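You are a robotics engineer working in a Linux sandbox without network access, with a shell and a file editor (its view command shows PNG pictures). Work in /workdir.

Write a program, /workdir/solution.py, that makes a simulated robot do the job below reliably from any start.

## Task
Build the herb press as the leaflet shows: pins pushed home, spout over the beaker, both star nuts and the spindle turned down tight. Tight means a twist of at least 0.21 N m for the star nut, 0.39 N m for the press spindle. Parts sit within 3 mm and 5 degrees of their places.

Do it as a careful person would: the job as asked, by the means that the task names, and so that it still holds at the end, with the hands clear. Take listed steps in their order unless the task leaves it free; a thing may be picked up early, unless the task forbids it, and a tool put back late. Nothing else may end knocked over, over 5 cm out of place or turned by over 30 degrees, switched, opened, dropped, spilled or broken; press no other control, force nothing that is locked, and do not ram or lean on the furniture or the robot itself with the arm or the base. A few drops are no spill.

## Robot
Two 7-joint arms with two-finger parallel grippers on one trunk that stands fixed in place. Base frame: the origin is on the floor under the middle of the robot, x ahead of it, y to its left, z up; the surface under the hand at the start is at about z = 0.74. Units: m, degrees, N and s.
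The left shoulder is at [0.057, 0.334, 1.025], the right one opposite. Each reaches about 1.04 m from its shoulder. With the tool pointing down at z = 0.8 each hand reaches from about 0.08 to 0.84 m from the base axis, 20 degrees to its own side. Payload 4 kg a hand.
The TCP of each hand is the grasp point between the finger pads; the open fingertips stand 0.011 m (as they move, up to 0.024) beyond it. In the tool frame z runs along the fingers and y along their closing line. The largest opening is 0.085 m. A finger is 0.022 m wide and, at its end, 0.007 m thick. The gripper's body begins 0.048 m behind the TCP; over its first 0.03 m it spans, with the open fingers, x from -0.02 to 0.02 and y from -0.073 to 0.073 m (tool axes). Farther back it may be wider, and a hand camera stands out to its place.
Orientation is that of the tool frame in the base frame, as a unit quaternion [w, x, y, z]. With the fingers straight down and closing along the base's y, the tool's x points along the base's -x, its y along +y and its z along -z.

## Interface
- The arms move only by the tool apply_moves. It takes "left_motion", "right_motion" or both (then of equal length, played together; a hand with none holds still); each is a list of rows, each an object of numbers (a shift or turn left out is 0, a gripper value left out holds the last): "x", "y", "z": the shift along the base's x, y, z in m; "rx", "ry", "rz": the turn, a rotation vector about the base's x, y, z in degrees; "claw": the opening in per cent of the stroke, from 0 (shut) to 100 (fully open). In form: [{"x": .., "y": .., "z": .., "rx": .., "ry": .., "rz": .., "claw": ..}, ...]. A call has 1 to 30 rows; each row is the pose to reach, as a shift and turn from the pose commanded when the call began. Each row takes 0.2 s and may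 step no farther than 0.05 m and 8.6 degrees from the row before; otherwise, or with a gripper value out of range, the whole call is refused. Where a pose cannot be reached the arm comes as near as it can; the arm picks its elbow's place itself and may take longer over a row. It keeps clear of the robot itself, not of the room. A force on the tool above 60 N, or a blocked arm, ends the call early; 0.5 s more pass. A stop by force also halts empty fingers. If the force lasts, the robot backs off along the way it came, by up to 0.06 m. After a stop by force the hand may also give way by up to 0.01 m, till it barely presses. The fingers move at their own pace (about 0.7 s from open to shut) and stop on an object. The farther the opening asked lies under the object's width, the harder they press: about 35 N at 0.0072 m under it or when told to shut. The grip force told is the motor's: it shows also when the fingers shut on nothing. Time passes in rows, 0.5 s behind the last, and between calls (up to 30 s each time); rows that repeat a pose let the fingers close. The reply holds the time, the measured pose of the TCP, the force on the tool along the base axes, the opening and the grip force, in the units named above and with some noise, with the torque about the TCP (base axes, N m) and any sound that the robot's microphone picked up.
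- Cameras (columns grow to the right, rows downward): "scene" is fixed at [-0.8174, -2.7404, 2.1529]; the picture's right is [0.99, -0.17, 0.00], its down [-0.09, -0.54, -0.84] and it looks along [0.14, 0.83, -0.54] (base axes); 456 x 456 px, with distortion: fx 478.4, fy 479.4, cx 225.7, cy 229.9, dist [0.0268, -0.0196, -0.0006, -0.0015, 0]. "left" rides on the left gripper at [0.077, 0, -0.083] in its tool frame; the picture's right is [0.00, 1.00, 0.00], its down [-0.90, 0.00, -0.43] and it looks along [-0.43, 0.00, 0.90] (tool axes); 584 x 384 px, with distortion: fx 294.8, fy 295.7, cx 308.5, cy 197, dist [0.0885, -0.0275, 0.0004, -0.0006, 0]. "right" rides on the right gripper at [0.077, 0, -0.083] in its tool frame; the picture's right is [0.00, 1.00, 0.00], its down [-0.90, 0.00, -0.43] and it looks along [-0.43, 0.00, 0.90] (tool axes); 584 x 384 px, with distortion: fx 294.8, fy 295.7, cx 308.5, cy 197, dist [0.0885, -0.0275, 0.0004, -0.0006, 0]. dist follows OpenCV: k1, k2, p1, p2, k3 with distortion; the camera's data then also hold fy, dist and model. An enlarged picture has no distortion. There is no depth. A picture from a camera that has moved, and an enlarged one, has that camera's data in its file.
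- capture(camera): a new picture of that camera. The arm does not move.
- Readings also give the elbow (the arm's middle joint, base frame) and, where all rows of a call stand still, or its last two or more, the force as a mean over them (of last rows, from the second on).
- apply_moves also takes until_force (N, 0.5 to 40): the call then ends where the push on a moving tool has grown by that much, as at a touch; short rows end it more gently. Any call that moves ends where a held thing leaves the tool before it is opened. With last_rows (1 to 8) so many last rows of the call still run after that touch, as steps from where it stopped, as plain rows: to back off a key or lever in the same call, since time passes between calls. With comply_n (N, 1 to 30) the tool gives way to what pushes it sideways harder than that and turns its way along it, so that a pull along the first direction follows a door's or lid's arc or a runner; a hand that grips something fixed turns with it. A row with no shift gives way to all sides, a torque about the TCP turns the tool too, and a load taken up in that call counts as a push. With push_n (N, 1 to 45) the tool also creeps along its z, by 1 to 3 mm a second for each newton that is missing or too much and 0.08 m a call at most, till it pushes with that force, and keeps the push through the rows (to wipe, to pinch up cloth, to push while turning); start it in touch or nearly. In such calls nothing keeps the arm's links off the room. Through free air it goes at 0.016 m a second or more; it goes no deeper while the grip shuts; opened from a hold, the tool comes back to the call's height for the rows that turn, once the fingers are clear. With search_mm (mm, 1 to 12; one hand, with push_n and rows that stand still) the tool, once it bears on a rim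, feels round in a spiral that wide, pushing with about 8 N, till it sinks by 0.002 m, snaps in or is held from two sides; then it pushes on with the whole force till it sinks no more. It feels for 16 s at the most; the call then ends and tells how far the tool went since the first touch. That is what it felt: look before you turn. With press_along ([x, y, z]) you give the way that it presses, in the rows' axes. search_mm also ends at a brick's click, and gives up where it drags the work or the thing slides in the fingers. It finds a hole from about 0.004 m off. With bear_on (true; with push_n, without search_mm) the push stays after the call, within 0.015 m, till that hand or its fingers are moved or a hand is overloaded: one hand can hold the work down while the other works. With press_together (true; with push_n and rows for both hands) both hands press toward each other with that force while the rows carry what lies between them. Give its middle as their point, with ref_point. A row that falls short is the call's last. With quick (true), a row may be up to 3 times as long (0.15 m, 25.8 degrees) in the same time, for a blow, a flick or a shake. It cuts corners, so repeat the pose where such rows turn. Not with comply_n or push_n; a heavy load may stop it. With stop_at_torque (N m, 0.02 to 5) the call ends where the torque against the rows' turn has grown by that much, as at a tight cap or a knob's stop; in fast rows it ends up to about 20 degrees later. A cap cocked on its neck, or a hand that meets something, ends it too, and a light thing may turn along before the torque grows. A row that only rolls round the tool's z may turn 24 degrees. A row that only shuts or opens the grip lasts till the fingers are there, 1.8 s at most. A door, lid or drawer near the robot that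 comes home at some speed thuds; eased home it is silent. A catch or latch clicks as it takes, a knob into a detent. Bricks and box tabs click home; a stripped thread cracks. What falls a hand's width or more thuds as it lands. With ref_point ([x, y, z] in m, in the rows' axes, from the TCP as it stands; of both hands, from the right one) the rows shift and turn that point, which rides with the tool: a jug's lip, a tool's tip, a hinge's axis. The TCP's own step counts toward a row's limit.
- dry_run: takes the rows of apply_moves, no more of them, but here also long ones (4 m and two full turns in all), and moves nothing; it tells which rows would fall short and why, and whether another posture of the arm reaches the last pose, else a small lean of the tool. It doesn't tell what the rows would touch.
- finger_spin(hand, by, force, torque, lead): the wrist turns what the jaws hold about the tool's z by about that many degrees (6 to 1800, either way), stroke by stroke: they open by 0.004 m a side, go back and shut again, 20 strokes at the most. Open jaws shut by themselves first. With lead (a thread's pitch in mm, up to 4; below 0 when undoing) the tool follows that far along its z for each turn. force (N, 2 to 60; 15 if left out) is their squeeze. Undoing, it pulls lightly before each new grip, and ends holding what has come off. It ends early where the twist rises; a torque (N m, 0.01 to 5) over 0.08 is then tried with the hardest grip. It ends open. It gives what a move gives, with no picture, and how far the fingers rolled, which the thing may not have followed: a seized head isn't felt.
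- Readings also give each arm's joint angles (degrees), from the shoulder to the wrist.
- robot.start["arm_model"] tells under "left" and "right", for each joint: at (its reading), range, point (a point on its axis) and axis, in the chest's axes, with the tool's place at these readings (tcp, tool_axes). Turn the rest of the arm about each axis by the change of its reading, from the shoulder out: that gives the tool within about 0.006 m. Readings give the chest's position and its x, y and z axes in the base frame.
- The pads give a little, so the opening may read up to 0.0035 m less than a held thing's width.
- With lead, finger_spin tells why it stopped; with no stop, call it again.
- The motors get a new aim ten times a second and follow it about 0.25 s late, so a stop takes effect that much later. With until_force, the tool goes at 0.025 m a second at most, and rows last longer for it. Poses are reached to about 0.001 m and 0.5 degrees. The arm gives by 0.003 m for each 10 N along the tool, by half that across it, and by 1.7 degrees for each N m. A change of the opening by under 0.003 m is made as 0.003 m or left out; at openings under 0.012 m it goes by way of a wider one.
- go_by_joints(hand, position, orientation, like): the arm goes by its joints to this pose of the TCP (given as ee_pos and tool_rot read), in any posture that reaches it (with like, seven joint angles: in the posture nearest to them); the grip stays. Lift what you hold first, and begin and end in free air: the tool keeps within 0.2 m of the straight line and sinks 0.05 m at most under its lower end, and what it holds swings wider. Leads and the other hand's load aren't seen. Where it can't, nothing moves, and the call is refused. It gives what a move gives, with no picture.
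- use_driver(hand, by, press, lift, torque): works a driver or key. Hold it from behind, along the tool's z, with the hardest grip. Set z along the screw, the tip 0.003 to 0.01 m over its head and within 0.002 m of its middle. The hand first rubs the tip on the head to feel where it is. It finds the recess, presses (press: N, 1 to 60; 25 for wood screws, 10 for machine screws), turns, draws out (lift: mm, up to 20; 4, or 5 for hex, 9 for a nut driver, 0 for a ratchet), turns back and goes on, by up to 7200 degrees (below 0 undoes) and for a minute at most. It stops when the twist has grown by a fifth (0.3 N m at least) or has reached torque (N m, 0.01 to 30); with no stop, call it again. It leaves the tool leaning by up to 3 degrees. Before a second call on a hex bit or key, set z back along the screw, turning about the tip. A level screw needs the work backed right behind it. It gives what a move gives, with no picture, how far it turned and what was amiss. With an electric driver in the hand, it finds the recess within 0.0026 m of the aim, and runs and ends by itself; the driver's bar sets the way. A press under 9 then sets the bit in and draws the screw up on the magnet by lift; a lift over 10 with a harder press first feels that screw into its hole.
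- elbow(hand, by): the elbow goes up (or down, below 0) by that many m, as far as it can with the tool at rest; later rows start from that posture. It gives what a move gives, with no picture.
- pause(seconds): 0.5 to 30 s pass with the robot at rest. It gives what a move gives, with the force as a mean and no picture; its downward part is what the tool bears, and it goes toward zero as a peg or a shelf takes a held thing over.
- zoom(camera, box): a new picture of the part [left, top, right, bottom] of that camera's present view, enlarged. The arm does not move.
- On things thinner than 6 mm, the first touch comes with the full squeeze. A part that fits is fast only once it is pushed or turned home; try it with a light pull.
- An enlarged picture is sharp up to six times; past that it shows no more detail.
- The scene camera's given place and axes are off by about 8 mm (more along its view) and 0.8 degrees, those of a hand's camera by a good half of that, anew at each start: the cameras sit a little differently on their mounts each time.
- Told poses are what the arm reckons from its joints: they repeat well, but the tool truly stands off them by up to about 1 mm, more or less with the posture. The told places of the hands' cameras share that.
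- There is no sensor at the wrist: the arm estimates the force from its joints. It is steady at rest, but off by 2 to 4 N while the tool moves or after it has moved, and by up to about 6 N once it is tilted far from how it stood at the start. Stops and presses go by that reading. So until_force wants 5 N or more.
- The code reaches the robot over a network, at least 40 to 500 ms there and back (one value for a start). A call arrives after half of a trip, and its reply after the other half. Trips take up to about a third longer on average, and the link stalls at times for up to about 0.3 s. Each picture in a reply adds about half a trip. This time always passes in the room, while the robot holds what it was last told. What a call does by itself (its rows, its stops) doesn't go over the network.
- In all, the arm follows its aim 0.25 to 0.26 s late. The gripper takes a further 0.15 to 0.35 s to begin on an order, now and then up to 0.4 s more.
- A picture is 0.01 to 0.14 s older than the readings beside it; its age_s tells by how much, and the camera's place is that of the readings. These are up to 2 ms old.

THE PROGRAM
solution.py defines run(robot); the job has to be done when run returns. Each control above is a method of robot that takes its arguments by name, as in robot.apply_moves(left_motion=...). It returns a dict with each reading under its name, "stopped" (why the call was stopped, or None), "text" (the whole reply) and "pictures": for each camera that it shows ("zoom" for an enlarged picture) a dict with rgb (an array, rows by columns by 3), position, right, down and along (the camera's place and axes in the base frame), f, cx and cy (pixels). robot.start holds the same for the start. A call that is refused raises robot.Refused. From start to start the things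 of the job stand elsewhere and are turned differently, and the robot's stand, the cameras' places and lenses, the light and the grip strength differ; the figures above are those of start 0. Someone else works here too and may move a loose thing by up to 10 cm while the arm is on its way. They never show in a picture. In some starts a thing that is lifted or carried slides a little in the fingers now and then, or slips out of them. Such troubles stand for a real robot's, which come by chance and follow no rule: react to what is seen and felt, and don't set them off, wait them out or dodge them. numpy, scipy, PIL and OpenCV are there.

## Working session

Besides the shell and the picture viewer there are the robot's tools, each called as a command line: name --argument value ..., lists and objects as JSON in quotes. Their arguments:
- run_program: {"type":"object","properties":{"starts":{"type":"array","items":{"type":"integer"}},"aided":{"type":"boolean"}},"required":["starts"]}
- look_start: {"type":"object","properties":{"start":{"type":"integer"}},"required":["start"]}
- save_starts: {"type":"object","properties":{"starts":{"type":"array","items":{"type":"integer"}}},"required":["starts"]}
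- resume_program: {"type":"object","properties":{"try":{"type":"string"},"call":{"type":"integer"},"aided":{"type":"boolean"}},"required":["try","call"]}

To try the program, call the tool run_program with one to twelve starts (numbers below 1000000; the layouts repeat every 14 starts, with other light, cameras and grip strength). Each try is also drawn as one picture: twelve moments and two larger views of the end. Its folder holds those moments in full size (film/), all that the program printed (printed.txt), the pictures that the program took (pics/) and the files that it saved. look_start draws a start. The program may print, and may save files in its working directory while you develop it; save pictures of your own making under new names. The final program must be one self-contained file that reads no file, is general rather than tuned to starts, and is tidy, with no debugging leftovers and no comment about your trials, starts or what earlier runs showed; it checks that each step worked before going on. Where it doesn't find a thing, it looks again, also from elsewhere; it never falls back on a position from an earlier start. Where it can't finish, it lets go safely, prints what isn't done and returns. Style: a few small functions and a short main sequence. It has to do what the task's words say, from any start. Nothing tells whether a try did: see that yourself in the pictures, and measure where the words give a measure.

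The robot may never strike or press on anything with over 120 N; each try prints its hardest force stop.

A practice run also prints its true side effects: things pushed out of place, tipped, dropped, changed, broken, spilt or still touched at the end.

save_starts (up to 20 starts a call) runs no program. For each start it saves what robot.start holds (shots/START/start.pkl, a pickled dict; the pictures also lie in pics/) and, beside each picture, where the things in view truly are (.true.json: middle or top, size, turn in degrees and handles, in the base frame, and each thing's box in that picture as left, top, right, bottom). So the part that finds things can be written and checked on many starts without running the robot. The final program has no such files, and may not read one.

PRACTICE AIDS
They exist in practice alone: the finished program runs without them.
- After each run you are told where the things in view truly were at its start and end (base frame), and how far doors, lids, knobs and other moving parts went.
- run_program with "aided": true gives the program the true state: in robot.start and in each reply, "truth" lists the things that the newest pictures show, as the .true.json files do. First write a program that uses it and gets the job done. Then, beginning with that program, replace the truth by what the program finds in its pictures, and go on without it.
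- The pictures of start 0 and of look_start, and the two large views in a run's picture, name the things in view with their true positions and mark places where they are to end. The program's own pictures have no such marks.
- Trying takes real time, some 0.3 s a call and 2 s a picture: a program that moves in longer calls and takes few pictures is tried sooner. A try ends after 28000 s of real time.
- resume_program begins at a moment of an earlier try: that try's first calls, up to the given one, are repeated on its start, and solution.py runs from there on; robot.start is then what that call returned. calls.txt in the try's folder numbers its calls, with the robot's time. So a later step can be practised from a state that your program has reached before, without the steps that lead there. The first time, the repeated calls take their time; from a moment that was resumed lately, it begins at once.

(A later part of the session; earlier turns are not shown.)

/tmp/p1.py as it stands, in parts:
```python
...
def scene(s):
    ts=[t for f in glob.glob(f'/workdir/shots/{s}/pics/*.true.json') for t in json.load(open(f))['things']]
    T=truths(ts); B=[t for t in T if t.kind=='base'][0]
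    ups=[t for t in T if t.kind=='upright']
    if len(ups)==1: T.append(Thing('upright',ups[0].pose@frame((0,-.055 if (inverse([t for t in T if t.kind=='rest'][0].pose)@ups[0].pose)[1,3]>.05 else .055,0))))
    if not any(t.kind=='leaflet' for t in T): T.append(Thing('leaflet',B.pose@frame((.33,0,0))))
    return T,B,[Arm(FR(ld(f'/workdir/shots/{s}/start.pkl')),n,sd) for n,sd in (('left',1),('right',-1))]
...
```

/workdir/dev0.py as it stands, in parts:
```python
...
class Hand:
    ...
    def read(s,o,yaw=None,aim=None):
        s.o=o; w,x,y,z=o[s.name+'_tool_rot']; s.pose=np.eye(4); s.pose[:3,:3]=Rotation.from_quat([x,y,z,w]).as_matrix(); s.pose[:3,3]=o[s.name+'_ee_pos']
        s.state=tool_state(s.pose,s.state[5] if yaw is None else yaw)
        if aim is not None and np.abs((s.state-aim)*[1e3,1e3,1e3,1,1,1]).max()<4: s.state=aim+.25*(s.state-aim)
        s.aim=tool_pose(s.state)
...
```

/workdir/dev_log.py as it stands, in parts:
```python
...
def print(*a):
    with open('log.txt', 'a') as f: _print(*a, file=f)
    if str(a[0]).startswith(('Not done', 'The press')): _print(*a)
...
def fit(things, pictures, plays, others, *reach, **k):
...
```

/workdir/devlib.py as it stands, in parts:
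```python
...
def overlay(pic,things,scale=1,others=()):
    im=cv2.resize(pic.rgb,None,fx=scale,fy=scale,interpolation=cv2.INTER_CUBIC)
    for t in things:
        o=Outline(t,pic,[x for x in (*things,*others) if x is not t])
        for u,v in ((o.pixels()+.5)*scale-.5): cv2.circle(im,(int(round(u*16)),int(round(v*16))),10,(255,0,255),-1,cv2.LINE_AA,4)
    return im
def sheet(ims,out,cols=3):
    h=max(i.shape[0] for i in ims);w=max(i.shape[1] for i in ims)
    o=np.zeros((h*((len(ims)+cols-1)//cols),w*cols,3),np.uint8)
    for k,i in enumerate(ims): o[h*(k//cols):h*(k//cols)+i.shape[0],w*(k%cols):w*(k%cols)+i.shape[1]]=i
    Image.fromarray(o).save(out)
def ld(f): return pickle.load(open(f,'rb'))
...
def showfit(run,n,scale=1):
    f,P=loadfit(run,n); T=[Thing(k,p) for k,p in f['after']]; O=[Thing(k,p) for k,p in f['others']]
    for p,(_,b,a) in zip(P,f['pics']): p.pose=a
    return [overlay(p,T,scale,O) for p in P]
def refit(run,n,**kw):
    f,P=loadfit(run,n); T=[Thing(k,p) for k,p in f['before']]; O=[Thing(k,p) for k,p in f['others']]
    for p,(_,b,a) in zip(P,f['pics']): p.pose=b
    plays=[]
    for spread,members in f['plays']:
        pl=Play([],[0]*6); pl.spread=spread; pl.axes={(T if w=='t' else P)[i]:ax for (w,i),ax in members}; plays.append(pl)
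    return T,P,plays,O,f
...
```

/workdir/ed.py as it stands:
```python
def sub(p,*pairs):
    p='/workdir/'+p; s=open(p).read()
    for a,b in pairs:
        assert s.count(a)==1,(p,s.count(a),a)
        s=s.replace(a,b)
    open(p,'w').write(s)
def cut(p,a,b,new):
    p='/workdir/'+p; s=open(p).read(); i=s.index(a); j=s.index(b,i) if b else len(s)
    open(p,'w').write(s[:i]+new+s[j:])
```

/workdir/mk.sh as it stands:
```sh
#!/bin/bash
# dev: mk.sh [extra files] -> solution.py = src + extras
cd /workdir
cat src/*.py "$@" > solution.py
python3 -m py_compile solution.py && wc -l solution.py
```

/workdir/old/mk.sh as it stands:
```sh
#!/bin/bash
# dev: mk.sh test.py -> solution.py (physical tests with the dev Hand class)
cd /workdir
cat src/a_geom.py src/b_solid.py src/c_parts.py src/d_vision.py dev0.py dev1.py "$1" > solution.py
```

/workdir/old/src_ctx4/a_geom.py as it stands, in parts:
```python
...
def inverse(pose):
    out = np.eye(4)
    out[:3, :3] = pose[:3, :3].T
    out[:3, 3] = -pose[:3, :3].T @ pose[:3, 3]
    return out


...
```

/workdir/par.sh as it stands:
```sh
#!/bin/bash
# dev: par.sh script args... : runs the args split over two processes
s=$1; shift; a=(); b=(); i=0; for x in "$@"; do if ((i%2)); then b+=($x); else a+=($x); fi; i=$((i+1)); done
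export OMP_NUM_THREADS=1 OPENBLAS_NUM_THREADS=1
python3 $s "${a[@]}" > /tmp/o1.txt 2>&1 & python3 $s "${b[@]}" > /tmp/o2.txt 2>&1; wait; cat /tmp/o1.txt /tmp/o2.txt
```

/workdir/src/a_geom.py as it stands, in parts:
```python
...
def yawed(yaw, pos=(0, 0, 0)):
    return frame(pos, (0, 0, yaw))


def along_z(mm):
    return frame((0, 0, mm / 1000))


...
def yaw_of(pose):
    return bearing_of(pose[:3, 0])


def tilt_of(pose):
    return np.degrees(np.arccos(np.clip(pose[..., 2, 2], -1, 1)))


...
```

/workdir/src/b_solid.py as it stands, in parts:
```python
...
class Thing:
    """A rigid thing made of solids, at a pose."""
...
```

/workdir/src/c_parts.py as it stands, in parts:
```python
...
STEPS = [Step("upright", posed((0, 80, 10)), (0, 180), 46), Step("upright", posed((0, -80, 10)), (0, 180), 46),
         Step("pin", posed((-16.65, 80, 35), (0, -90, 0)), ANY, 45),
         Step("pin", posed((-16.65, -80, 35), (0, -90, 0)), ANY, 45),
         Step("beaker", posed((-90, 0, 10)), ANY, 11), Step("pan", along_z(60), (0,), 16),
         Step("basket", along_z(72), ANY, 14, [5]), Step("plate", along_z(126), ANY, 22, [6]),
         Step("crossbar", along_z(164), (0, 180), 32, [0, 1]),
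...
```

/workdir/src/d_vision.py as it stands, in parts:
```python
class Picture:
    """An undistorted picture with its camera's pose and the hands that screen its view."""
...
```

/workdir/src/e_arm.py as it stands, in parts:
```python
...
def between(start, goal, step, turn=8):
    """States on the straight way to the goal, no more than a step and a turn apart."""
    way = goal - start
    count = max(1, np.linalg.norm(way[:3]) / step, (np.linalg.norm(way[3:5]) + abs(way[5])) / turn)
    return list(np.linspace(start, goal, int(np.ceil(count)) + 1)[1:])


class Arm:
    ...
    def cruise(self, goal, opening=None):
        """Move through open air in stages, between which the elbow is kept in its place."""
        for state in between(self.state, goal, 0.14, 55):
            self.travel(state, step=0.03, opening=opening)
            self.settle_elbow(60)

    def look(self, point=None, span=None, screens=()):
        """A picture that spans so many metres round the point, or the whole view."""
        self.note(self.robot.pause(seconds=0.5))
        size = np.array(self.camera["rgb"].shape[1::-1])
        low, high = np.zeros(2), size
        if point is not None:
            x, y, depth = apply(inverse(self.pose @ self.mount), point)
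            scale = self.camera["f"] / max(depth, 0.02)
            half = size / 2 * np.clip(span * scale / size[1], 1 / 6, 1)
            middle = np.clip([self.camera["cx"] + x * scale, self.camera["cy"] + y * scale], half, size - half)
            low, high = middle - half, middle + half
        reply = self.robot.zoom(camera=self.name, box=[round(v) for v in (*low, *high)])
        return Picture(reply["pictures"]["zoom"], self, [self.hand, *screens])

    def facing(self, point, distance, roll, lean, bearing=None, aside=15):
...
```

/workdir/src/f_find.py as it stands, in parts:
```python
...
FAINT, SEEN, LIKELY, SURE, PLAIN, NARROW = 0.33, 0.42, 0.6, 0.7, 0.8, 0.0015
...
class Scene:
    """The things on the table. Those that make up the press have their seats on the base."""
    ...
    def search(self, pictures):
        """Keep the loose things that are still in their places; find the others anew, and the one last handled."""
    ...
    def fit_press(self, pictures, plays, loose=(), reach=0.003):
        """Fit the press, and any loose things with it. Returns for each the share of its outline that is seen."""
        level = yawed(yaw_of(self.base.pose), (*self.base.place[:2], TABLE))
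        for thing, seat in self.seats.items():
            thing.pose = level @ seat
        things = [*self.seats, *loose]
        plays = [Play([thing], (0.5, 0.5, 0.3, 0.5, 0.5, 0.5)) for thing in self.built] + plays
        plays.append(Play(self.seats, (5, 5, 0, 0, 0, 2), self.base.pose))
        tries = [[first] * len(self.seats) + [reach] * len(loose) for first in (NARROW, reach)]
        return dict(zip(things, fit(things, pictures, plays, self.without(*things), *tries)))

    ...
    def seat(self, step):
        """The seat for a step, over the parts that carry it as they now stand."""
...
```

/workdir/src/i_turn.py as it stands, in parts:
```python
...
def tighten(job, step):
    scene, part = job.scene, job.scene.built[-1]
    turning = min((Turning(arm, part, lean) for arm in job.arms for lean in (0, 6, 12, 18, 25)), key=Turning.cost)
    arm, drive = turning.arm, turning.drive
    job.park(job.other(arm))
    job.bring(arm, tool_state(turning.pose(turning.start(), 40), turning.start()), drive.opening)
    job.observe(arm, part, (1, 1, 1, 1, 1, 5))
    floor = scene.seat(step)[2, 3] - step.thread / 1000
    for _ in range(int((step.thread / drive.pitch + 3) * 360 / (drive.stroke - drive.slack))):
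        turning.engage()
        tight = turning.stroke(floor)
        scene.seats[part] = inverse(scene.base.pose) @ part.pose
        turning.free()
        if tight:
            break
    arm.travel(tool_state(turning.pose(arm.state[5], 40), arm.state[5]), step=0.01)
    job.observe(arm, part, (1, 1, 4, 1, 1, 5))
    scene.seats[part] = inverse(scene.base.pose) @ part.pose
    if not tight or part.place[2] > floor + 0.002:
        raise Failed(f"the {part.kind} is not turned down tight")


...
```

View /workdir/v/a.png

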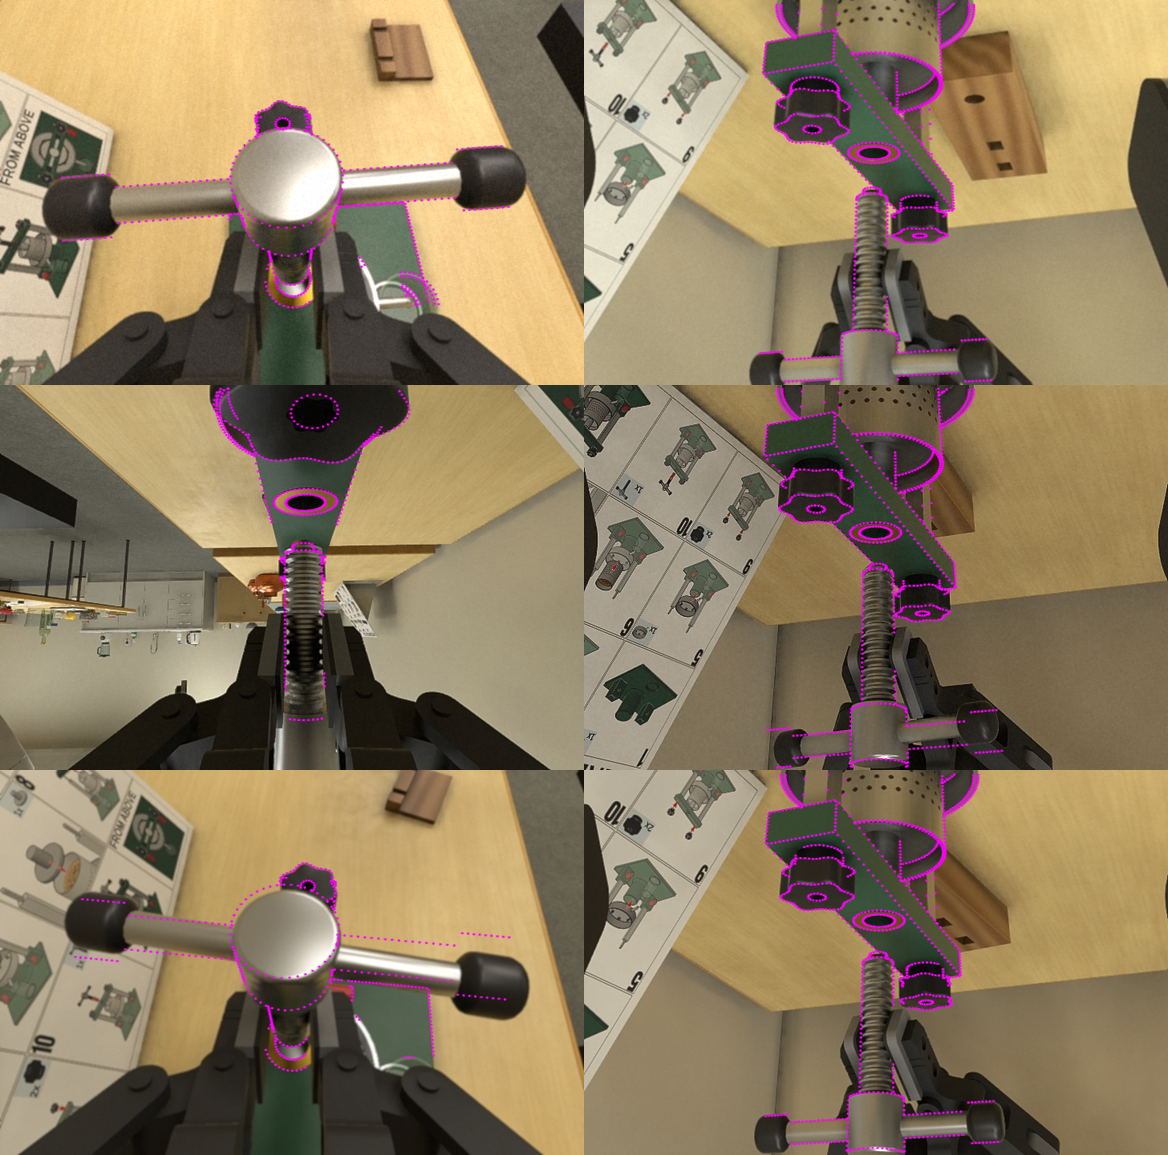

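```bash
cd /workdir && cat > spin2.py <<'E'
"""dev: basin of the in-hand fit for several pairs of reaches"""
exec(open('/workdir/devlib.py').read())
import os
np.set_printoptions(precision=1)
for run in sys.argv[1:]:
    n=None;on=False
    for l in open(f'/workdir/runs/{run}/log.txt'):
        if 'PLAN spindle' in l: on=True
        elif on and ' observe ' in l and n is None: n=int(re.search(r' p(\d+)\]',l).group(1))-1
    if not os.path.exists(f'/workdir/runs/{run}/f{n:03d}.pkl'): continue
    def go(dz,r1,r2):
        T,P,plays,O,f=refit(run,n); sp=T[-1]; first=sp.pose
        for p in P: p.screens[0]=Thing('hand',p.screens[0].pose,p.screens[0].solids[:10])
        sp.pose=first@along_z(dz)
        s=fit(T,P,plays,O,[r1]*(len(T)-1)+[r2]); m=inverse(first)@sp.pose
        return s[-1],m[:3,3]*1000
    res={(dz,r):go(dz,NARROW,r) for dz in (0,-4,4) for r in (.002,.004,.008)}
    best=max(res.values(),key=lambda r:r[0])
    print(run[4:],'best %.2f'%best[0],best[1],' || '.join('dz%d '%dz+' '.join('%.2f/%.0f'%(res[dz,r][0],np.linalg.norm(res[dz,r][1]-best[1])) for r in (.002,.004,.008)) for dz in (0,-4,4)),flush=True)
E
timeout 570 ./par.sh spin2.py $(ls runs | grep -E "^(045|053)_")
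```

```text
start105 best 0.85 [ 1.6 -0.2  0.9] dz0 0.85/0 0.85/0 0.85/0 || dz-4 0.63/4 0.63/4 0.85/0 || dz4 0.85/0 0.85/0 0.85/0
start107 best 0.83 [ 0.8 -0.1  0.6] dz0 0.83/0 0.83/0 0.83/0 || dz-4 0.59/4 0.75/1 0.82/0 || dz4 0.70/4 0.69/3 0.83/0
start109 best 0.80 [ 0.2 -0.4  0. ] dz0 0.80/0 0.80/0 0.79/1 || dz-4 0.61/3 0.79/1 0.79/1 || dz4 0.51/5 0.52/4 0.79/0
start111 best 0.83 [ 2.  -0.1  1.9] dz0 0.83/0 0.83/0 0.82/0 || dz-4 0.50/5 0.60/5 0.82/0 || dz4 0.81/0 0.82/0 0.83/0
start133 best 0.68 [-0.2  0.1  0.8] dz0 0.68/0 0.68/0 0.68/1 || dz-4 0.56/3 0.67/1 0.68/1 || dz4 0.53/4 0.52/3 0.68/1
start135 best 0.84 [1.2 0.1 2.4] dz0 0.78/1 0.83/0 0.84/0 || dz-4 0.65/4 0.65/4 0.81/2 || dz4 0.83/0 0.84/0 0.83/1
start137 best 0.85 [0.7 0.1 0.6] dz0 0.85/0 0.84/0 0.84/0 || dz-4 0.47/3 0.84/0 0.84/0 || dz4 0.51/4 0.84/0 0.84/0
start139 best 0.85 [ 0.4 -0.   0.2] dz0 0.85/0 0.84/0 0.85/0 || dz-4 0.62/4 0.61/5 0.84/0 || dz4 0.66/3 0.84/0 0.85/0
start106 best 0.81 [ 1.6 -0.6  3.9] dz0 0.60/4 0.64/6 0.80/0 || dz-4 0.50/8 0.50/8 0.52/8 || dz4 0.69/0 0.81/0 0.80/0
start108 best 0.85 [-0.  -0.3  0.7] dz0 0.85/0 0.85/0 0.85/0 || dz-4 0.59/4 0.61/4 0.85/0 || dz4 0.48/4 0.85/0 0.84/0
start110 best 0.83 [ 0.5 -0.1  0.3] dz0 0.82/1 0.82/0 0.82/0 || dz-4 0.46/4 0.82/0 0.82/0 || dz4 0.56/3 0.82/0 0.83/0
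start116 best 0.82 [0.7 0.2 0.2] dz0 0.82/0 0.81/0 0.81/0 || dz-4 0.57/4 0.78/2 0.81/0 || dz4 0.59/5 0.58/4 0.82/0
start134 best 0.83 [1.2 0.1 1.8] dz0 0.83/0 0.83/0 0.83/0 || dz-4 0.63/4 0.62/7 0.83/0 || dz4 0.75/1 0.83/0 0.81/2
start136 best 0.82 [1.  0.  0.5] dz0 0.82/0 0.82/0 0.81/1 || dz-4 0.50/4 0.80/1 0.81/1 || dz4 0.66/2 0.81/1 0.81/1
start138 best 0.82 [ 0.8 -0.6 -0. ] dz0 0.82/0 0.82/0 0.81/0 || dz-4 0.44/4 0.82/0 0.82/0 || dz4 0.55/3 0.82/0 0.82/0
```

```bash
cd /workdir && python3 - <<'E'
from ed import *
sub('src/f_find.py', ("""        tries = [[first] * len(self.seats) + [reach] * len(loose) for first in (NARROW, reach)]
""", """        tries = [[near] * len(self.seats) + [far] * len(loose) for near, far in ((NARROW, reach), (reach, 2 * reach))]
"""))
sub('src/e_arm.py', ("between(self.state, goal, 0.14, 55)", "between(self.state, goal, 0.1, 55)"),
 ("""        return Picture(reply["pictures"]["zoom"], self, [self.hand, *screens])
""", """        return Picture(reply["pictures"]["zoom"], self, [Thing("fingers", self.pose, self.hand.solids[:10]), *screens])
"""))
E
cat > spin3.py <<'E'
"""dev: old against new observe fits"""
exec(open('/workdir/devlib.py').read())
import os
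np.set_printoptions(precision=1)
for run in sys.argv[1:]:
    count=0
    for fn in sorted(glob.glob(f'/workdir/runs/{run}/f[0-9]*.pkl')):
        n=int(os.path.basename(fn)[1:4]); f=ld(fn)
        if len(f['pics'])!=2 or len(f['before'])<2 or f['reach'][0][-1]==NARROW: continue
        T,P,plays,O,f=refit(run,n); part=T[-1]
        for p in P: p.screens[0]=Thing('hand',p.screens[0].pose,p.screens[0].solids[:10])
        s=fit(T,P,plays,O,f['reach'][0],f['reach'][1][:-1]+[.008]); count+=1
        old=inverse(f['after'][0][1])@f['after'][-1][1]; new=inverse(T[0].pose)@part.pose; m=inverse(old)@new
        if np.linalg.norm(m[:3,3])>.001 or tilt_of(m)>1.2:
            b=inverse(inverse(f['before'][0][1])@f['before'][-1][1])
            print(run[4:],n,part.kind,'share %.2f->%.2f'%(f['shares'][-1],s[-1]),'change',m[:3,3]*1000,'%.1f'%tilt_of(m),'moved old',(b@old)[:3,3]*1000,'new',(b@new)[:3,3]*1000,flush=True)
    print(run,count,flush=True)
E
./par.sh spin3.py $(ls runs | grep -E "^(045|053)_")
```

```text
045_start105 31
045_start107 27
045_start109 28
start111 195 spindle share 0.85->0.83 change [ 1.9 -0.3 -0. ] 1.4 moved old [-0.5 -0.3  0. ] new [ 1.4 -0.6  0. ]
045_start111 31
053_start133 29
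start135 170 spindle share 0.83->0.84 change [-4.6  0.3  1.3] 3.8 moved old [ 4.8 -0.5  0.3] new [ 0.1 -0.3  1.3]
start135 172 spindle share 0.84->0.78 change [-2.7  0.   1.5] 2.6 moved old [ 4.6 -0.5  0.5] new [ 1.9 -0.5  1.8]
start135 174 spindle share 0.79->0.74 change [2.9 0.1 1.6] 1.4 moved old [ 2.3 -0.9  1.1] new [ 5.1 -0.7  2.7]
start135 176 spindle share 0.54->0.56 change [-0.   0.2  1.4] 0.3 moved old [-0.8 -0.   1.5] new [-0.8  0.1  2.8]
start135 180 spindle share 0.46->0.53 change [-4.3  0.4  1.3] 1.9 moved old [ 1.5 -0.4  2.5] new [-2.9  0.   3.9]
start135 184 spindle share 0.45->0.51 change [-4.1  0.2  3.5] 3.2 moved old [ 0.7 -0.1  1.1] new [-3.4  0.1  4.6]
start135 188 spindle share 0.44->0.50 change [-3.   0.5  3.2] 2.8 moved old [ 0.7 -0.4  1.4] new [-2.2  0.1  4.6]
start135 192 spindle share 0.41->0.49 change [0.2 0.5 2.6] 1.5 moved old [5.7 0.1 1.4] new [5.8 0.6 4. ]
start135 219 spindle share 0.83->0.85 change [-5.6  2.1  2. ] 5.1 moved old [ 5.5 -1.8 -0.1] new [-0.3  0.2  1.4]
start135 221 spindle share 0.75->0.71 change [0.8 1.  1.2] 0.8 moved old [ 1.6 -0.3  1.4] new [2.5 0.6 2.6]
start135 223 spindle share 0.74->0.72 change [-0.8  1.6  1.3] 1.7 moved old [ 1.7 -0.9  1. ] new [0.9 0.7 2.3]
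053_start135 42
start137 151 nut share 0.68->0.69 change [ 0.7 -0.5  0.6] 5.7 moved old [-0.3  1.   0.2] new [0.4 0.5 0.8]
053_start137 30
053_start139 26
start106 172 spindle share 0.64->0.80 change [-4.1 -1.1  4.2] 4.6 moved old [4.2 0.4 0.1] new [-0.2 -0.8  3.9]
start106 174 spindle share 0.62->0.74 change [ 0.9 -1.6  4. ] 1.3 moved old [-0.3 -0.5 -0.8] new [ 0.6 -2.2  3.2]
start106 176 spindle share 0.39->0.46 change [ 0.2 -0.   3.5] 0.4 moved old [ 3.3 -0.8  0. ] new [ 3.4 -0.9  3.5]
start106 207 spindle share 0.79->0.79 change [-1.6  0.4  0.4] 0.0 moved old [-0.1 -0.5  0.2] new [-1.7 -0.1  0.7]
045_start106 32
045_start108 28
045_start110 29
045_start116 26
053_start134 31
053_start136 31
053_start138 26
```

```bash
cd /workdir && cat > /tmp/h.py <<'E'
exec(open('/workdir/devlib.py').read())
ims=showfit('053_start137',151,1)
T,P,plays,O,f=refit('053_start137',151)
for p in P: p.screens[0]=Thing('hand',p.screens[0].pose,p.screens[0].solids[:10])
s=fit(T,P,plays,O,f['reach'][0],f['reach'][1][:-1]+[.008])
print(tilt_of(f['before'][-1][1]),tilt_of(f['after'][-1][1]),tilt_of(T[-1].pose))
ims+=[overlay(p,T,1,O) for p in P]
sheet(ims,'/workdir/v/a.png',2)
E
python3 /tmp/h.py; grep -A3 " p152\]" runs/053_start137/log.txt | cut -c1-200
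```

```text
0.046411342457570885 3.630932977028192 2.0983132934266147
[c827 t1392 p152]  observe 0.68 base 0.95 [-0.9 -0.1  1.2  1.9  3.  -0.1] base [599.65 -49.08] 0.03
[c832 t1397 p154]  observe 0.65 base 0.93 [ 0.1 -0.   0.   0.2  0.1 -0. ] base [599.28 -49.86] 0.02
[c834 t1402 p154]  insert True [-0.5  0.1  0.1  0.1  0.3  0.2] F [-1.3  1.5  3.9]
[c841 t1411 p156]  observe 0.82 base 0.92 [ 0.7  0.2  0.4  0.5 -1.2  0.1] base [599.46 -49.32] 0.03
```

View /workdir/v/a.png

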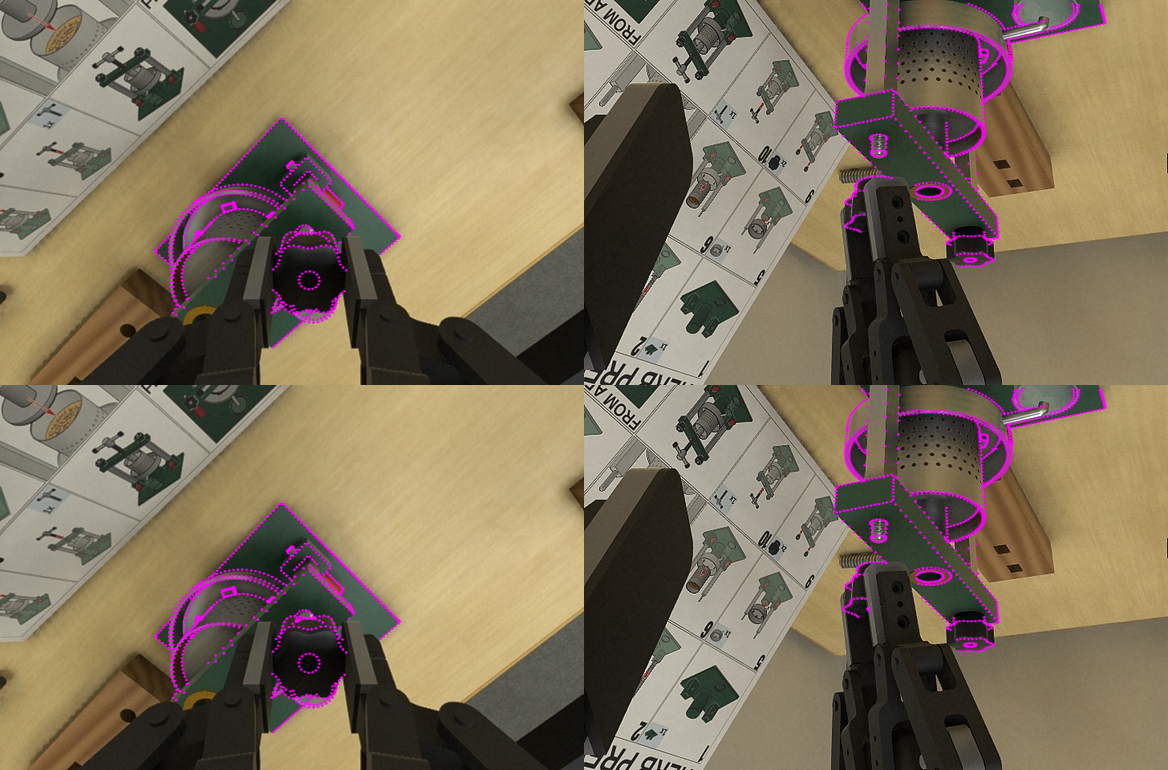

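```bash
cd /workdir && cat > /tmp/h.py <<'E'
exec(open('/workdir/devlib.py').read())
import os
np.set_printoptions(precision=1)
for run in sorted(d for d in os.listdir('/workdir/runs') if d[:3] in('045','053')):
    L=open(f'/workdir/runs/{run}/log.txt').read().split('\n'); out=[]; k=0
    for i,l in enumerate(L):
        if 'SEATED nut' in l or 'SEATED spindle' in l:
            obs=[x for x in L[i+1:] if ' observe ' in x][:2]; row=[]
            for x in obs:
                n=int(re.search(r' p(\d+)\]',x).group(1))-1; f=ld(f'/workdir/runs/{run}/f{n:03d}.pkl')
                T=[Thing(a,b) for a,b in f['after']]; s=Scene(); s.base=T[0]; s.built=T[1:]
                row.append(str((T[-1].place-s.seat(STEPS[9+k])[:3,3])[:2]*1000))
            out.append(' '.join(row)); k+=1
    print(run[4:],' | '.join(out))
E
python3 /tmp/h.py
```

```text
start105 [0.2 0.3] [0.2 0.5] | [ 0.2 -0.2] [0.1 1.1] | [0.2 0.3] [ 0.1 -0.3]
start106 [-0.1 -0.6] [-0.1 -1. ] | [-0.1  0.7] [0.3 0. ] | [ 0.1 -0.2] [ 0.4 -0.6]
start107 [-0.1 -0.8] [-0.1 -0.6] | [-0.3  1.6] [ 0.4 -0.2] | [-0.1  0.3] [-0.   0.3]
start108 [ 0.1 -0.5] [ 0.1 -0.7] | [ 0.4 -0.4] [0.5 0.2] | [ 0.2 -0.1] [-0.1  0.1]
start109 [0.1 0.1] [-0.7 -1.1] | [-0.1  0. ] [0.3 0.4] | [ 0.2 -0.2] [ 0.1 -0.2]
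start110 [ 0.  -0.1] [0.3 0.3] | [0.1 0.2] [-0.   0.1] | [0.1 0. ] [ 0. -0.]
start111 [ 0.1 -0.2] [ 0.2 -0.6] | [ 0.4 -0.9] [ 0.3 -1. ] | [0.  0.4] [0.1 0.4]
start116 [-0.2 -0.7] [-0.7 -0.6] | [-0.1  0.8] [0.1 0.7] | [ 0.1 -0.1] [ 0.1 -0.1]
start133 [0.1 0.7] [0.2 0.1] | [-0.1  0.2] [-0.   0.6] | [ 0. -0.] [-0.  -0.2]
start134 [-0.1 -0.7] [-0.1 -1.1] | [-0.   0.4] [0.1 0.1] | [0.1 0.1] [0.1 0.1]
start135 [-0.1 -0.1] [-0.4  0. ] | [0.3 0.3] [0.1 0.6] | [-1.6  5.1] [-5.1  0.3]
start136 [0.5 0.2] [ 0.5 -0.1] | [0.2 0.1] [0.2 0.3] | [0.1 0. ] [ 0.2 -0.4]
start137 [ 0.2 -0.1] [-0.3  0.6] | [-0.   0.7] [0.  0.6] | [ 0.2 -0.1] [ 0.1 -0.1]
start138 [ 0.1 -0.1] [-0.5 -0.7] | [-0.2  1.5] [-0.5  1.4] | [ 0.  -0.1] [-0.1 -0.2]
start139 [-0.1  0.1] [ 0.4 -0.2] | [ 0.2 -1.4] [ 0.2 -0.9] | [0.  0.2] [-0.   0.2]
```

```bash
cd /workdir && python3 - <<'E'
from ed import *
sub('src/i_turn.py', ("""    floor = scene.seat(step)[2, 3] - step.thread / 1000
""", """    seat, slack = scene.seat(step)[:3, 3], (0.001, 0.001, 0.02)
    part.pose = yawed(yaw_of(part.pose), np.clip(part.place, seat - slack, seat + slack))
    floor = seat[2] - step.thread / 1000
"""))
E
cp -r src old/src_ctx11d; timeout 560 ./par.sh dry.py 0 5 9 13 | cut -c1-200 | grep -v "^   " ; ./mk.sh dev_log.py
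```

```text
layout 0
layout 9
layout 5
layout 13
1527 solution.py
```

```bash
cd /workdir && ls && wc -l solution.py src/* && cat mk.sh
```

```text
__pycache__
collect.py
dev0.py
dev1.py
dev_log.py
devlib.py
drop.py
dry.py
ed.py
fall.py
fallplan.py
find.py
hdr.py
lg.sh
mk.sh
mont.py
mounts.pkl
old
par.sh
phantom.py
pics
runs
scenes
sf.py
shots
solution.py
spin.py
spin2.py
spin3.py
src
st.py
start0
t
top.py
trk.py
trk2.py
trk3.py
tune.py
v
  1527 solution.py
    83 src/a_geom.py
   138 src/b_solid.py
   124 src/c_parts.py
   154 src/d_vision.py
   154 src/e_arm.py
   239 src/f_find.py
   151 src/g_plan.py
   262 src/h_job.py
   122 src/i_turn.py
  2954 total
#!/bin/bash
# dev: mk.sh [extra files] -> solution.py = src + extras
cd /workdir
cat src/*.py "$@" > solution.py
python3 -m py_compile solution.py && wc -l solution.py
```

run_program --starts '[140,141,142,143,144,145,146]'

```text
start 140: the program ran to its end; ended at 2107 s after 1256 calls; force stops 0; side effects: none; picture: runs/054_start140/film.png
truly, at the start (base frame, m): steel upright middle [0.653, 0.509, 0.838], turned -81.0 degrees; locking pin middle [0.478, -0.28, 0.757], turned -109.0 degrees; steel upright middle [0.662, 0.455, 0.838], turned -81.0 degrees; locking pin middle [0.46, -0.333, 0.757], turned -109.0 degrees; small beaker middle [0.415, -0.012, 0.765], turned 7.0 degrees; juice pan middle [0.591, -0.12, 0.756], turned -95.0 degrees; perforated basket middle [0.611, -0.25, 0.775], turned 106.0 degrees; pressure plate middle [0.438, -0.144, 0.756], turned -110.0 degrees; press crossbar middle [0.374, 0.134, 0.748], turned -102.0 degrees; star nut middle [0.599, 0.266, 0.75], turned -150.0 degrees; star nut middle [0.773, 0.265, 0.75], turned 130.0 degrees;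 press spindle middle [0.502, 0.419, 0.751], turned -108.0 degrees; pin cradle middle [0.464, -0.305, 0.749], turned -109.0 degrees; drilled rest middle [0.666, 0.425, 0.76], turned -81.0 degrees; herb press base middle [0.565, 0.1, 0.774], turned -90.0 degrees; leaflet middle [0.85, 0.012, 0.873], turned -86.0 degrees
truly, at the end (base frame, m): steel upright middle [0.598, 0.02, 0.841], turned -92.0 degrees; locking pin middle [0.587, 0.18, 0.774], turned -91.0 degrees; steel upright middle [0.598, 0.18, 0.841], turned -92.0 degrees; locking pin middle [0.587, 0.021, 0.774], turned -91.0 degrees; small beaker middle [0.508, 0.1, 0.776], turned -89.0 degrees; juice pan middle [0.582, 0.1, 0.816], turned -90.0 degrees; perforated basket middle [0.599, 0.1, 0.846], turned 42.0 degrees; pressure plate middle [0.599, 0.101, 0.882], turned 160.0 degrees; press crossbar middle [0.599, 0.1, 0.912], turned -90.0 degrees; star nut middle [0.598, 0.18, 0.93], turned 84.0 degrees; star nut middle [0.598, 0.02, 0.93], turned 68.0 degrees; press spindle middle [0.599, 0.1, 0.943], turned 0.0 degrees; pin cradle middle [0.464, -0.305, 0.749], turned -108.0 degrees; drilled rest middle [0.666, 0.425, 0.76], turned -81.0 degrees; herb press base middle [0.566, 0.1, 0.774], turned -90.0 degrees
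The press is built; the nuts and the spindle are tight.

start 141: the program ran to its end; ended at 2225 s after 1217 calls; force stops 0; side effects: none; picture: runs/054_start141/film.png
truly, at the start (base frame, m): steel upright middle [0.688, 0.497, 0.838], turned -85.0 degrees; locking pin middle [0.42, -0.259, 0.757], turned -83.0 degrees; steel upright middle [0.693, 0.443, 0.838], turned -85.0 degrees; locking pin middle [0.427, -0.315, 0.757], turned -83.0 degrees; small beaker middle [0.43, -0.119, 0.765], turned 168.0 degrees; juice pan middle [0.617, -0.112, 0.756], turned 180.0 degrees; perforated basket middle [0.754, -0.27, 0.775], turned -20.0 degrees; pressure plate middle [0.63, -0.339, 0.756], turned -98.0 degrees; press crossbar middle [0.405, 0.361, 0.748], turned -89.0 degrees; star nut middle [0.63, 0.253, 0.75], turned -46.0 degrees; star nut middle [0.416, 0.147, 0.75], turned 163.0 degrees; press spindle middle [0.533, 0.49, 0.751], turned 56.0 degrees; pin cradle middle [0.418, -0.289, 0.749], turned -83.0 degrees; herb press base middle [0.566, 0.1, 0.774], turned -90.0 degrees; drilled rest middle [0.696, 0.413, 0.76], turned -85.0 degrees
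truly, at the end (base frame, m): steel upright middle [0.598, 0.02, 0.841], turned -92.0 degrees; locking pin middle [0.587, 0.18, 0.774], turned -91.0 degrees; steel upright middle [0.598, 0.18, 0.841], turned -92.0 degrees; locking pin middle [0.587, 0.02, 0.774], turned -91.0 degrees; small beaker middle [0.508, 0.1, 0.776], turned 94.0 degrees; juice pan middle [0.582, 0.1, 0.816], turned -89.0 degrees; perforated basket middle [0.599, 0.1, 0.846], turned 21.0 degrees; pressure plate middle [0.599, 0.101, 0.882], turned -138.0 degrees; press crossbar middle [0.599, 0.099, 0.912], turned -90.0 degrees; star nut middle [0.598, 0.02, 0.93], turned -49.0 degrees; star nut middle [0.598, 0.18, 0.93], turned 142.0 degrees; press spindle middle [0.599, 0.099, 0.943], turned 0.0 degrees; pin cradle middle [0.418, -0.288, 0.749], turned -83.0 degrees; drilled rest middle [0.696, 0.413, 0.76], turned -85.0 degrees; herb press base middle [0.566, 0.1, 0.774], turned -90.0 degrees
The press is built; the nuts and the spindle are tight.

start 142: the program ran to its end; ended at 2770 s after 1448 calls; force stops 0; side effects: none; picture: runs/054_start142/film.png
truly, at the start (base frame, m): steel upright middle [0.638, 0.492, 0.838], turned -94.0 degrees; locking pin middle [0.561, -0.283, 0.757], turned -56.0 degrees; steel upright middle [0.635, 0.437, 0.838], turned -94.0 degrees; locking pin middle [0.592, -0.329, 0.757], turned -56.0 degrees; small beaker middle [0.768, -0.009, 0.765], turned -125.0 degrees; juice pan middle [0.582, -0.113, 0.756], turned -6.0 degrees; perforated basket middle [0.752, -0.199, 0.775], turned 81.0 degrees; pressure plate middle [0.461, 0.138, 0.756], turned -156.0 degrees; press crossbar middle [0.489, 0.246, 0.748],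 turned 177.0 degrees; star nut middle [0.425, 0.317, 0.75], turned 38.0 degrees; star nut middle [0.535, 0.366, 0.75], turned 25.0 degrees; press spindle middle [0.721, 0.296, 0.751], turned -19.0 degrees; drilled rest middle [0.633, 0.407, 0.76], turned -94.0 degrees; herb press base middle [0.615, 0.1, 0.774], turned -90.0 degrees; pin cradle middle [0.573, -0.31, 0.749], turned -56.0 degrees
truly, at the end (base frame, m): steel upright middle [0.648, 0.02, 0.841], turned -92.0 degrees; locking pin middle [0.637, 0.02, 0.774], turned -91.0 degrees; steel upright middle [0.648, 0.18, 0.841], turned -92.0 degrees; locking pin middle [0.637, 0.18, 0.774], turned -91.0 degrees; small beaker middle [0.558, 0.1, 0.776], turned -169.0 degrees; juice pan middle [0.632, 0.1, 0.816], turned -90.0 degrees; perforated basket middle [0.649, 0.1, 0.846], turned 129.0 degrees; pressure plate middle [0.649, 0.099, 0.882], turned -47.0 degrees; press crossbar middle [0.649, 0.101, 0.912], turned 90.0 degrees; star nut middle [0.648, 0.02, 0.93], turned 110.0 degrees; star nut middle [0.648, 0.18, 0.93], turned -29.0 degrees; press spindle middle [0.649, 0.101, 0.943], turned 0.0 degrees; drilled rest middle [0.633, 0.407, 0.76], turned -94.0 degrees; pin cradle middle [0.573, -0.309, 0.749], turned -56.0 degrees; herb press base middle [0.616, 0.1, 0.774], turned -90.0 degrees
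The press is built; the nuts and the spindle are tight.

start 143: the program ran to its end; ended at 376 s after 255 calls; force stops 0; side effects: none; picture: runs/054_start143/film.png
truly, at the start (base frame, m): locking pin middle [0.595, -0.398, 0.757], turned -104.0 degrees; steel upright middle [0.763, 0.287, 0.838], turned -108.0 degrees; locking pin middle [0.582, -0.452, 0.757], turned -104.0 degrees; small beaker middle [0.521, -0.138, 0.765], turned 174.0 degrees; juice pan middle [0.769, -0.257, 0.756], turned 100.0 degrees; perforated basket middle [0.745, -0.457, 0.775], turned 59.0 degrees; pressure plate middle [0.597, -0.24, 0.756], turned 86.0 degrees; press crossbar middle [0.495, 0.121, 0.748], turned -116.0 degrees; star nut middle [0.497, -0.047, 0.75], turned 135.0 degrees; star nut middle [0.54, 0.267, 0.75], turned -80.0 degrees; press spindle middle [0.804, 0.007, 0.751], turned 84.0 degrees; herb press base middle [0.666, -0.05, 0.774], turned -90.0 degrees; drilled rest middle [0.754, 0.258, 0.76], turned -108.0 degrees; pin cradle middle [0.583, -0.425, 0.749], turned -103.0 degrees
truly, at the end (base frame, m): steel upright middle [0.78, 0.339, 0.838], turned -108.0 degrees; locking pin middle [0.595, -0.398, 0.757], turned -104.0 degrees; steel upright middle [0.763, 0.287, 0.838], turned -108.0 degrees; locking pin middle [0.582, -0.452, 0.757], turned -104.0 degrees; small beaker middle [0.521, -0.138, 0.765], turned 174.0 degrees; juice pan middle [0.769, -0.257, 0.756], turned 100.0 degrees; perforated basket middle [0.745, -0.457, 0.775], turned 59.0 degrees; pressure plate middle [0.597, -0.24, 0.756], turned 86.0 degrees; press crossbar middle [0.495, 0.121, 0.748], turned -116.0 degrees; star nut middle [0.497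, -0.047, 0.75], turned 135.0 degrees; star nut middle [0.54, 0.267, 0.75], turned -80.0 degrees; press spindle middle [0.776, 0.013, 0.757], turned 72.0 degrees; pin cradle middle [0.583, -0.425, 0.749], turned -103.0 degrees
CRASH

start 144: the program ran to its end; ended at 2792 s after 1563 calls; force stops 0; side effects: none; picture: runs/054_start144/film.png
truly, at the start (base frame, m): steel upright middle [0.603, 0.436, 0.838], turned -91.0 degrees; locking pin middle [0.455, -0.338, 0.757], turned -129.0 degrees; steel upright middle [0.602, 0.381, 0.838], turned -91.0 degrees; locking pin middle [0.42, -0.382, 0.757], turned -129.0 degrees; small beaker middle [0.316, -0.327, 0.765], turned -43.0 degrees; juice pan middle [0.582, -0.145, 0.756], turned -96.0 degrees; perforated basket middle [0.666, -0.309, 0.775], turned 104.0 degrees; pressure plate middle [0.556, -0.382, 0.756], turned 111.0 degrees; press crossbar middle [0.427, 0.38, 0.748], turned -82.0 degrees; star nut middle [0.377, 0.146, 0.75], turned -114.0 degrees; star nut middle [0.774, 0.303, 0.75], turned -104.0 degrees; press spindle middle [0.344, -0.014, 0.751], turned 69.0 degrees; herb press base middle [0.515, 0.05, 0.774], turned -90.0 degrees; pin cradle middle [0.433, -0.357, 0.749], turned -128.0 degrees; drilled rest middle [0.602, 0.351, 0.76], turned -91.0 degrees; leaflet middle [0.85, 0.02, 0.873], turned -87.0 degrees
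truly, at the end (base frame, m): steel upright middle [0.548, -0.03, 0.841], turned -92.0 degrees; locking pin middle [0.537, 0.131, 0.774], turned -92.0 degrees; steel upright middle [0.548, 0.13, 0.841], turned -92.0 degrees; locking pin middle [0.537, -0.029, 0.774], turned -92.0 degrees; small beaker middle [0.458, 0.051, 0.776], turned 132.0 degrees; juice pan middle [0.531, 0.051, 0.816], turned -90.0 degrees; perforated basket middle [0.548, 0.051, 0.846], turned 145.0 degrees; pressure plate middle [0.548, 0.051, 0.882], turned -145.0 degrees; press crossbar middle [0.549, 0.05, 0.912], turned -90.0 degrees; star nut middle [0.548, 0.13, 0.93], turned -139.0 degrees; star nut middle [0.548, -0.03, 0.93], turned 154.0 degrees; press spindle middle [0.549, 0.05, 0.943], turned -163.0 degrees; pin cradle middle [0.433, -0.357, 0.749], turned -128.0 degrees; drilled rest middle [0.602, 0.351, 0.76], turned -91.0 degrees; herb press base middle [0.516, 0.05, 0.774], turned -90.0 degrees
The press is built; the nuts and the spindle are tight.

start 145: the program ran to its end; ended at 2688 s after 1644 calls; force stops 0; side effects: none; picture: runs/054_start145/film.png
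truly, at the start (base frame, m): steel upright middle [0.71, 0.317, 0.838], turned -111.0 degrees; locking pin middle [0.505, -0.301, 0.757], turned -78.0 degrees; steel upright middle [0.691, 0.266, 0.838], turned -111.0 degrees; locking pin middle [0.517, -0.355, 0.757], turned -78.0 degrees; small beaker middle [0.39, -0.15, 0.765], turned -27.0 degrees; juice pan middle [0.655, -0.291, 0.756], turned 168.0 degrees; perforated basket middle [0.749, -0.478, 0.775], turned 61.0 degrees; pressure plate middle [0.391, -0.301, 0.756], turned -1.0 degrees; press crossbar middle [0.509, 0.199, 0.748], turned -114.0 degrees; star nut middle [0.411, 0.257, 0.75], turned 91.0 degrees; star nut middle [0.414, -0.069, 0.75], turned 68.0 degrees; press spindle middle [0.654, 0.318, 0.785], turned 46.0 degrees; pin cradle middle [0.506, -0.33, 0.749], turned -77.0 degrees; herb press base middle [0.566, -0.05, 0.774], turned -90.0 degrees; drilled rest middle [0.68, 0.238, 0.76], turned -111.0 degrees
truly, at the end (base frame, m): steel upright middle [0.598, -0.129, 0.841], turned -90.0 degrees; locking pin middle [0.587, -0.13, 0.774], turned -90.0 degrees; steel upright middle [0.599, 0.03, 0.841], turned -91.0 degrees; small beaker middle [0.508, -0.049, 0.776], turned -138.0 degrees; juice pan middle [0.582, -0.05, 0.816], turned -90.0 degrees; perforated basket middle [0.598, -0.05, 0.846], turned 144.0 degrees; pressure plate middle [0.599, -0.05, 0.882], turned -86.0 degrees; press crossbar middle [0.6, -0.049, 0.912], turned -90.0 degrees; star nut middle [0.599, 0.03, 0.93], turned -129.0 degrees; star nut middle [0.599, -0.129, 0.93], turned -101.0 degrees; press spindle middle [0.6, -0.049, 0.943], turned -30.0 degrees; pin cradle middle [0.506, -0.33, 0.749],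 turned -77.0 degrees; drilled rest middle [0.68, 0.238, 0.76], turned -111.0 degrees; herb press base middle [0.566, -0.05, 0.774], turned -90.0 degrees
The press is built; the nuts and the spindle are tight.

start 146: the program ran to its end; ended at 2166 s after 1247 calls; force stops 0; side effects: none; picture: runs/054_start146/film.png
truly, at the start (base frame, m): steel upright middle [0.649, 0.308, 0.838], turned -83.0 degrees; locking pin middle [0.473, -0.368, 0.757], turned -83.0 degrees; steel upright middle [0.656, 0.254, 0.838], turned -83.0 degrees; locking pin middle [0.48, -0.424, 0.757], turned -83.0 degrees; small beaker middle [0.478, -0.209, 0.765], turned 112.0 degrees; juice pan middle [0.681, -0.294, 0.756], turned 124.0 degrees; perforated basket middle [0.702, -0.563, 0.775], turned -115.0 degrees; pressure plate middle [0.44, -0.112, 0.756], turned -146.0 degrees; press crossbar middle [0.442, 0.083, 0.748], turned 106.0 degrees; star nut middle [0.564, 0.255, 0.75], turned 95.0 degrees; press spindle middle [0.456, 0.288, 0.751], turned 47.0 degrees; pin cradle middle [0.471, -0.397, 0.749], turned -83.0 degrees; herb press base middle [0.616, -0.05, 0.774], turned -90.0 degrees; drilled rest middle [0.66, 0.224, 0.76], turned -83.0 degrees
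truly, at the end (base frame, m): steel upright middle [0.648, -0.13, 0.841], turned -92.0 degrees; locking pin middle [0.637, 0.03, 0.774], turned -92.0 degrees; steel upright middle [0.648, 0.03, 0.841], turned -92.0 degrees; locking pin middle [0.637, -0.13, 0.774], turned -91.0 degrees; small beaker middle [0.559, -0.049, 0.776], turned 130.0 degrees; juice pan middle [0.632, -0.05, 0.816], turned -90.0 degrees; perforated basket middle [0.649, -0.049, 0.846], turned -52.0 degrees; pressure plate middle [0.648, -0.049, 0.882], turned 19.0 degrees; press crossbar middle [0.648, -0.049, 0.912], turned 90.0 degrees; star nut middle [0.648, 0.03, 0.93], turned 14.0 degrees; star nut middle [0.648, -0.13, 0.93], turned -13.0 degrees; press spindle middle [0.648, -0.049, 0.943], turned 16.0 degrees; pin cradle middle [0.471, -0.397, 0.749], turned -83.0 degrees; drilled rest middle [0.66, 0.224, 0.76], turned -83.0 degrees; herb press base middle [0.616, -0.05, 0.774], turned -90.0 degrees; leaflet middle [0.844, 0.041, 0.873], turned -85.0 degrees
The press is built; the nuts and the spindle are tight.
```

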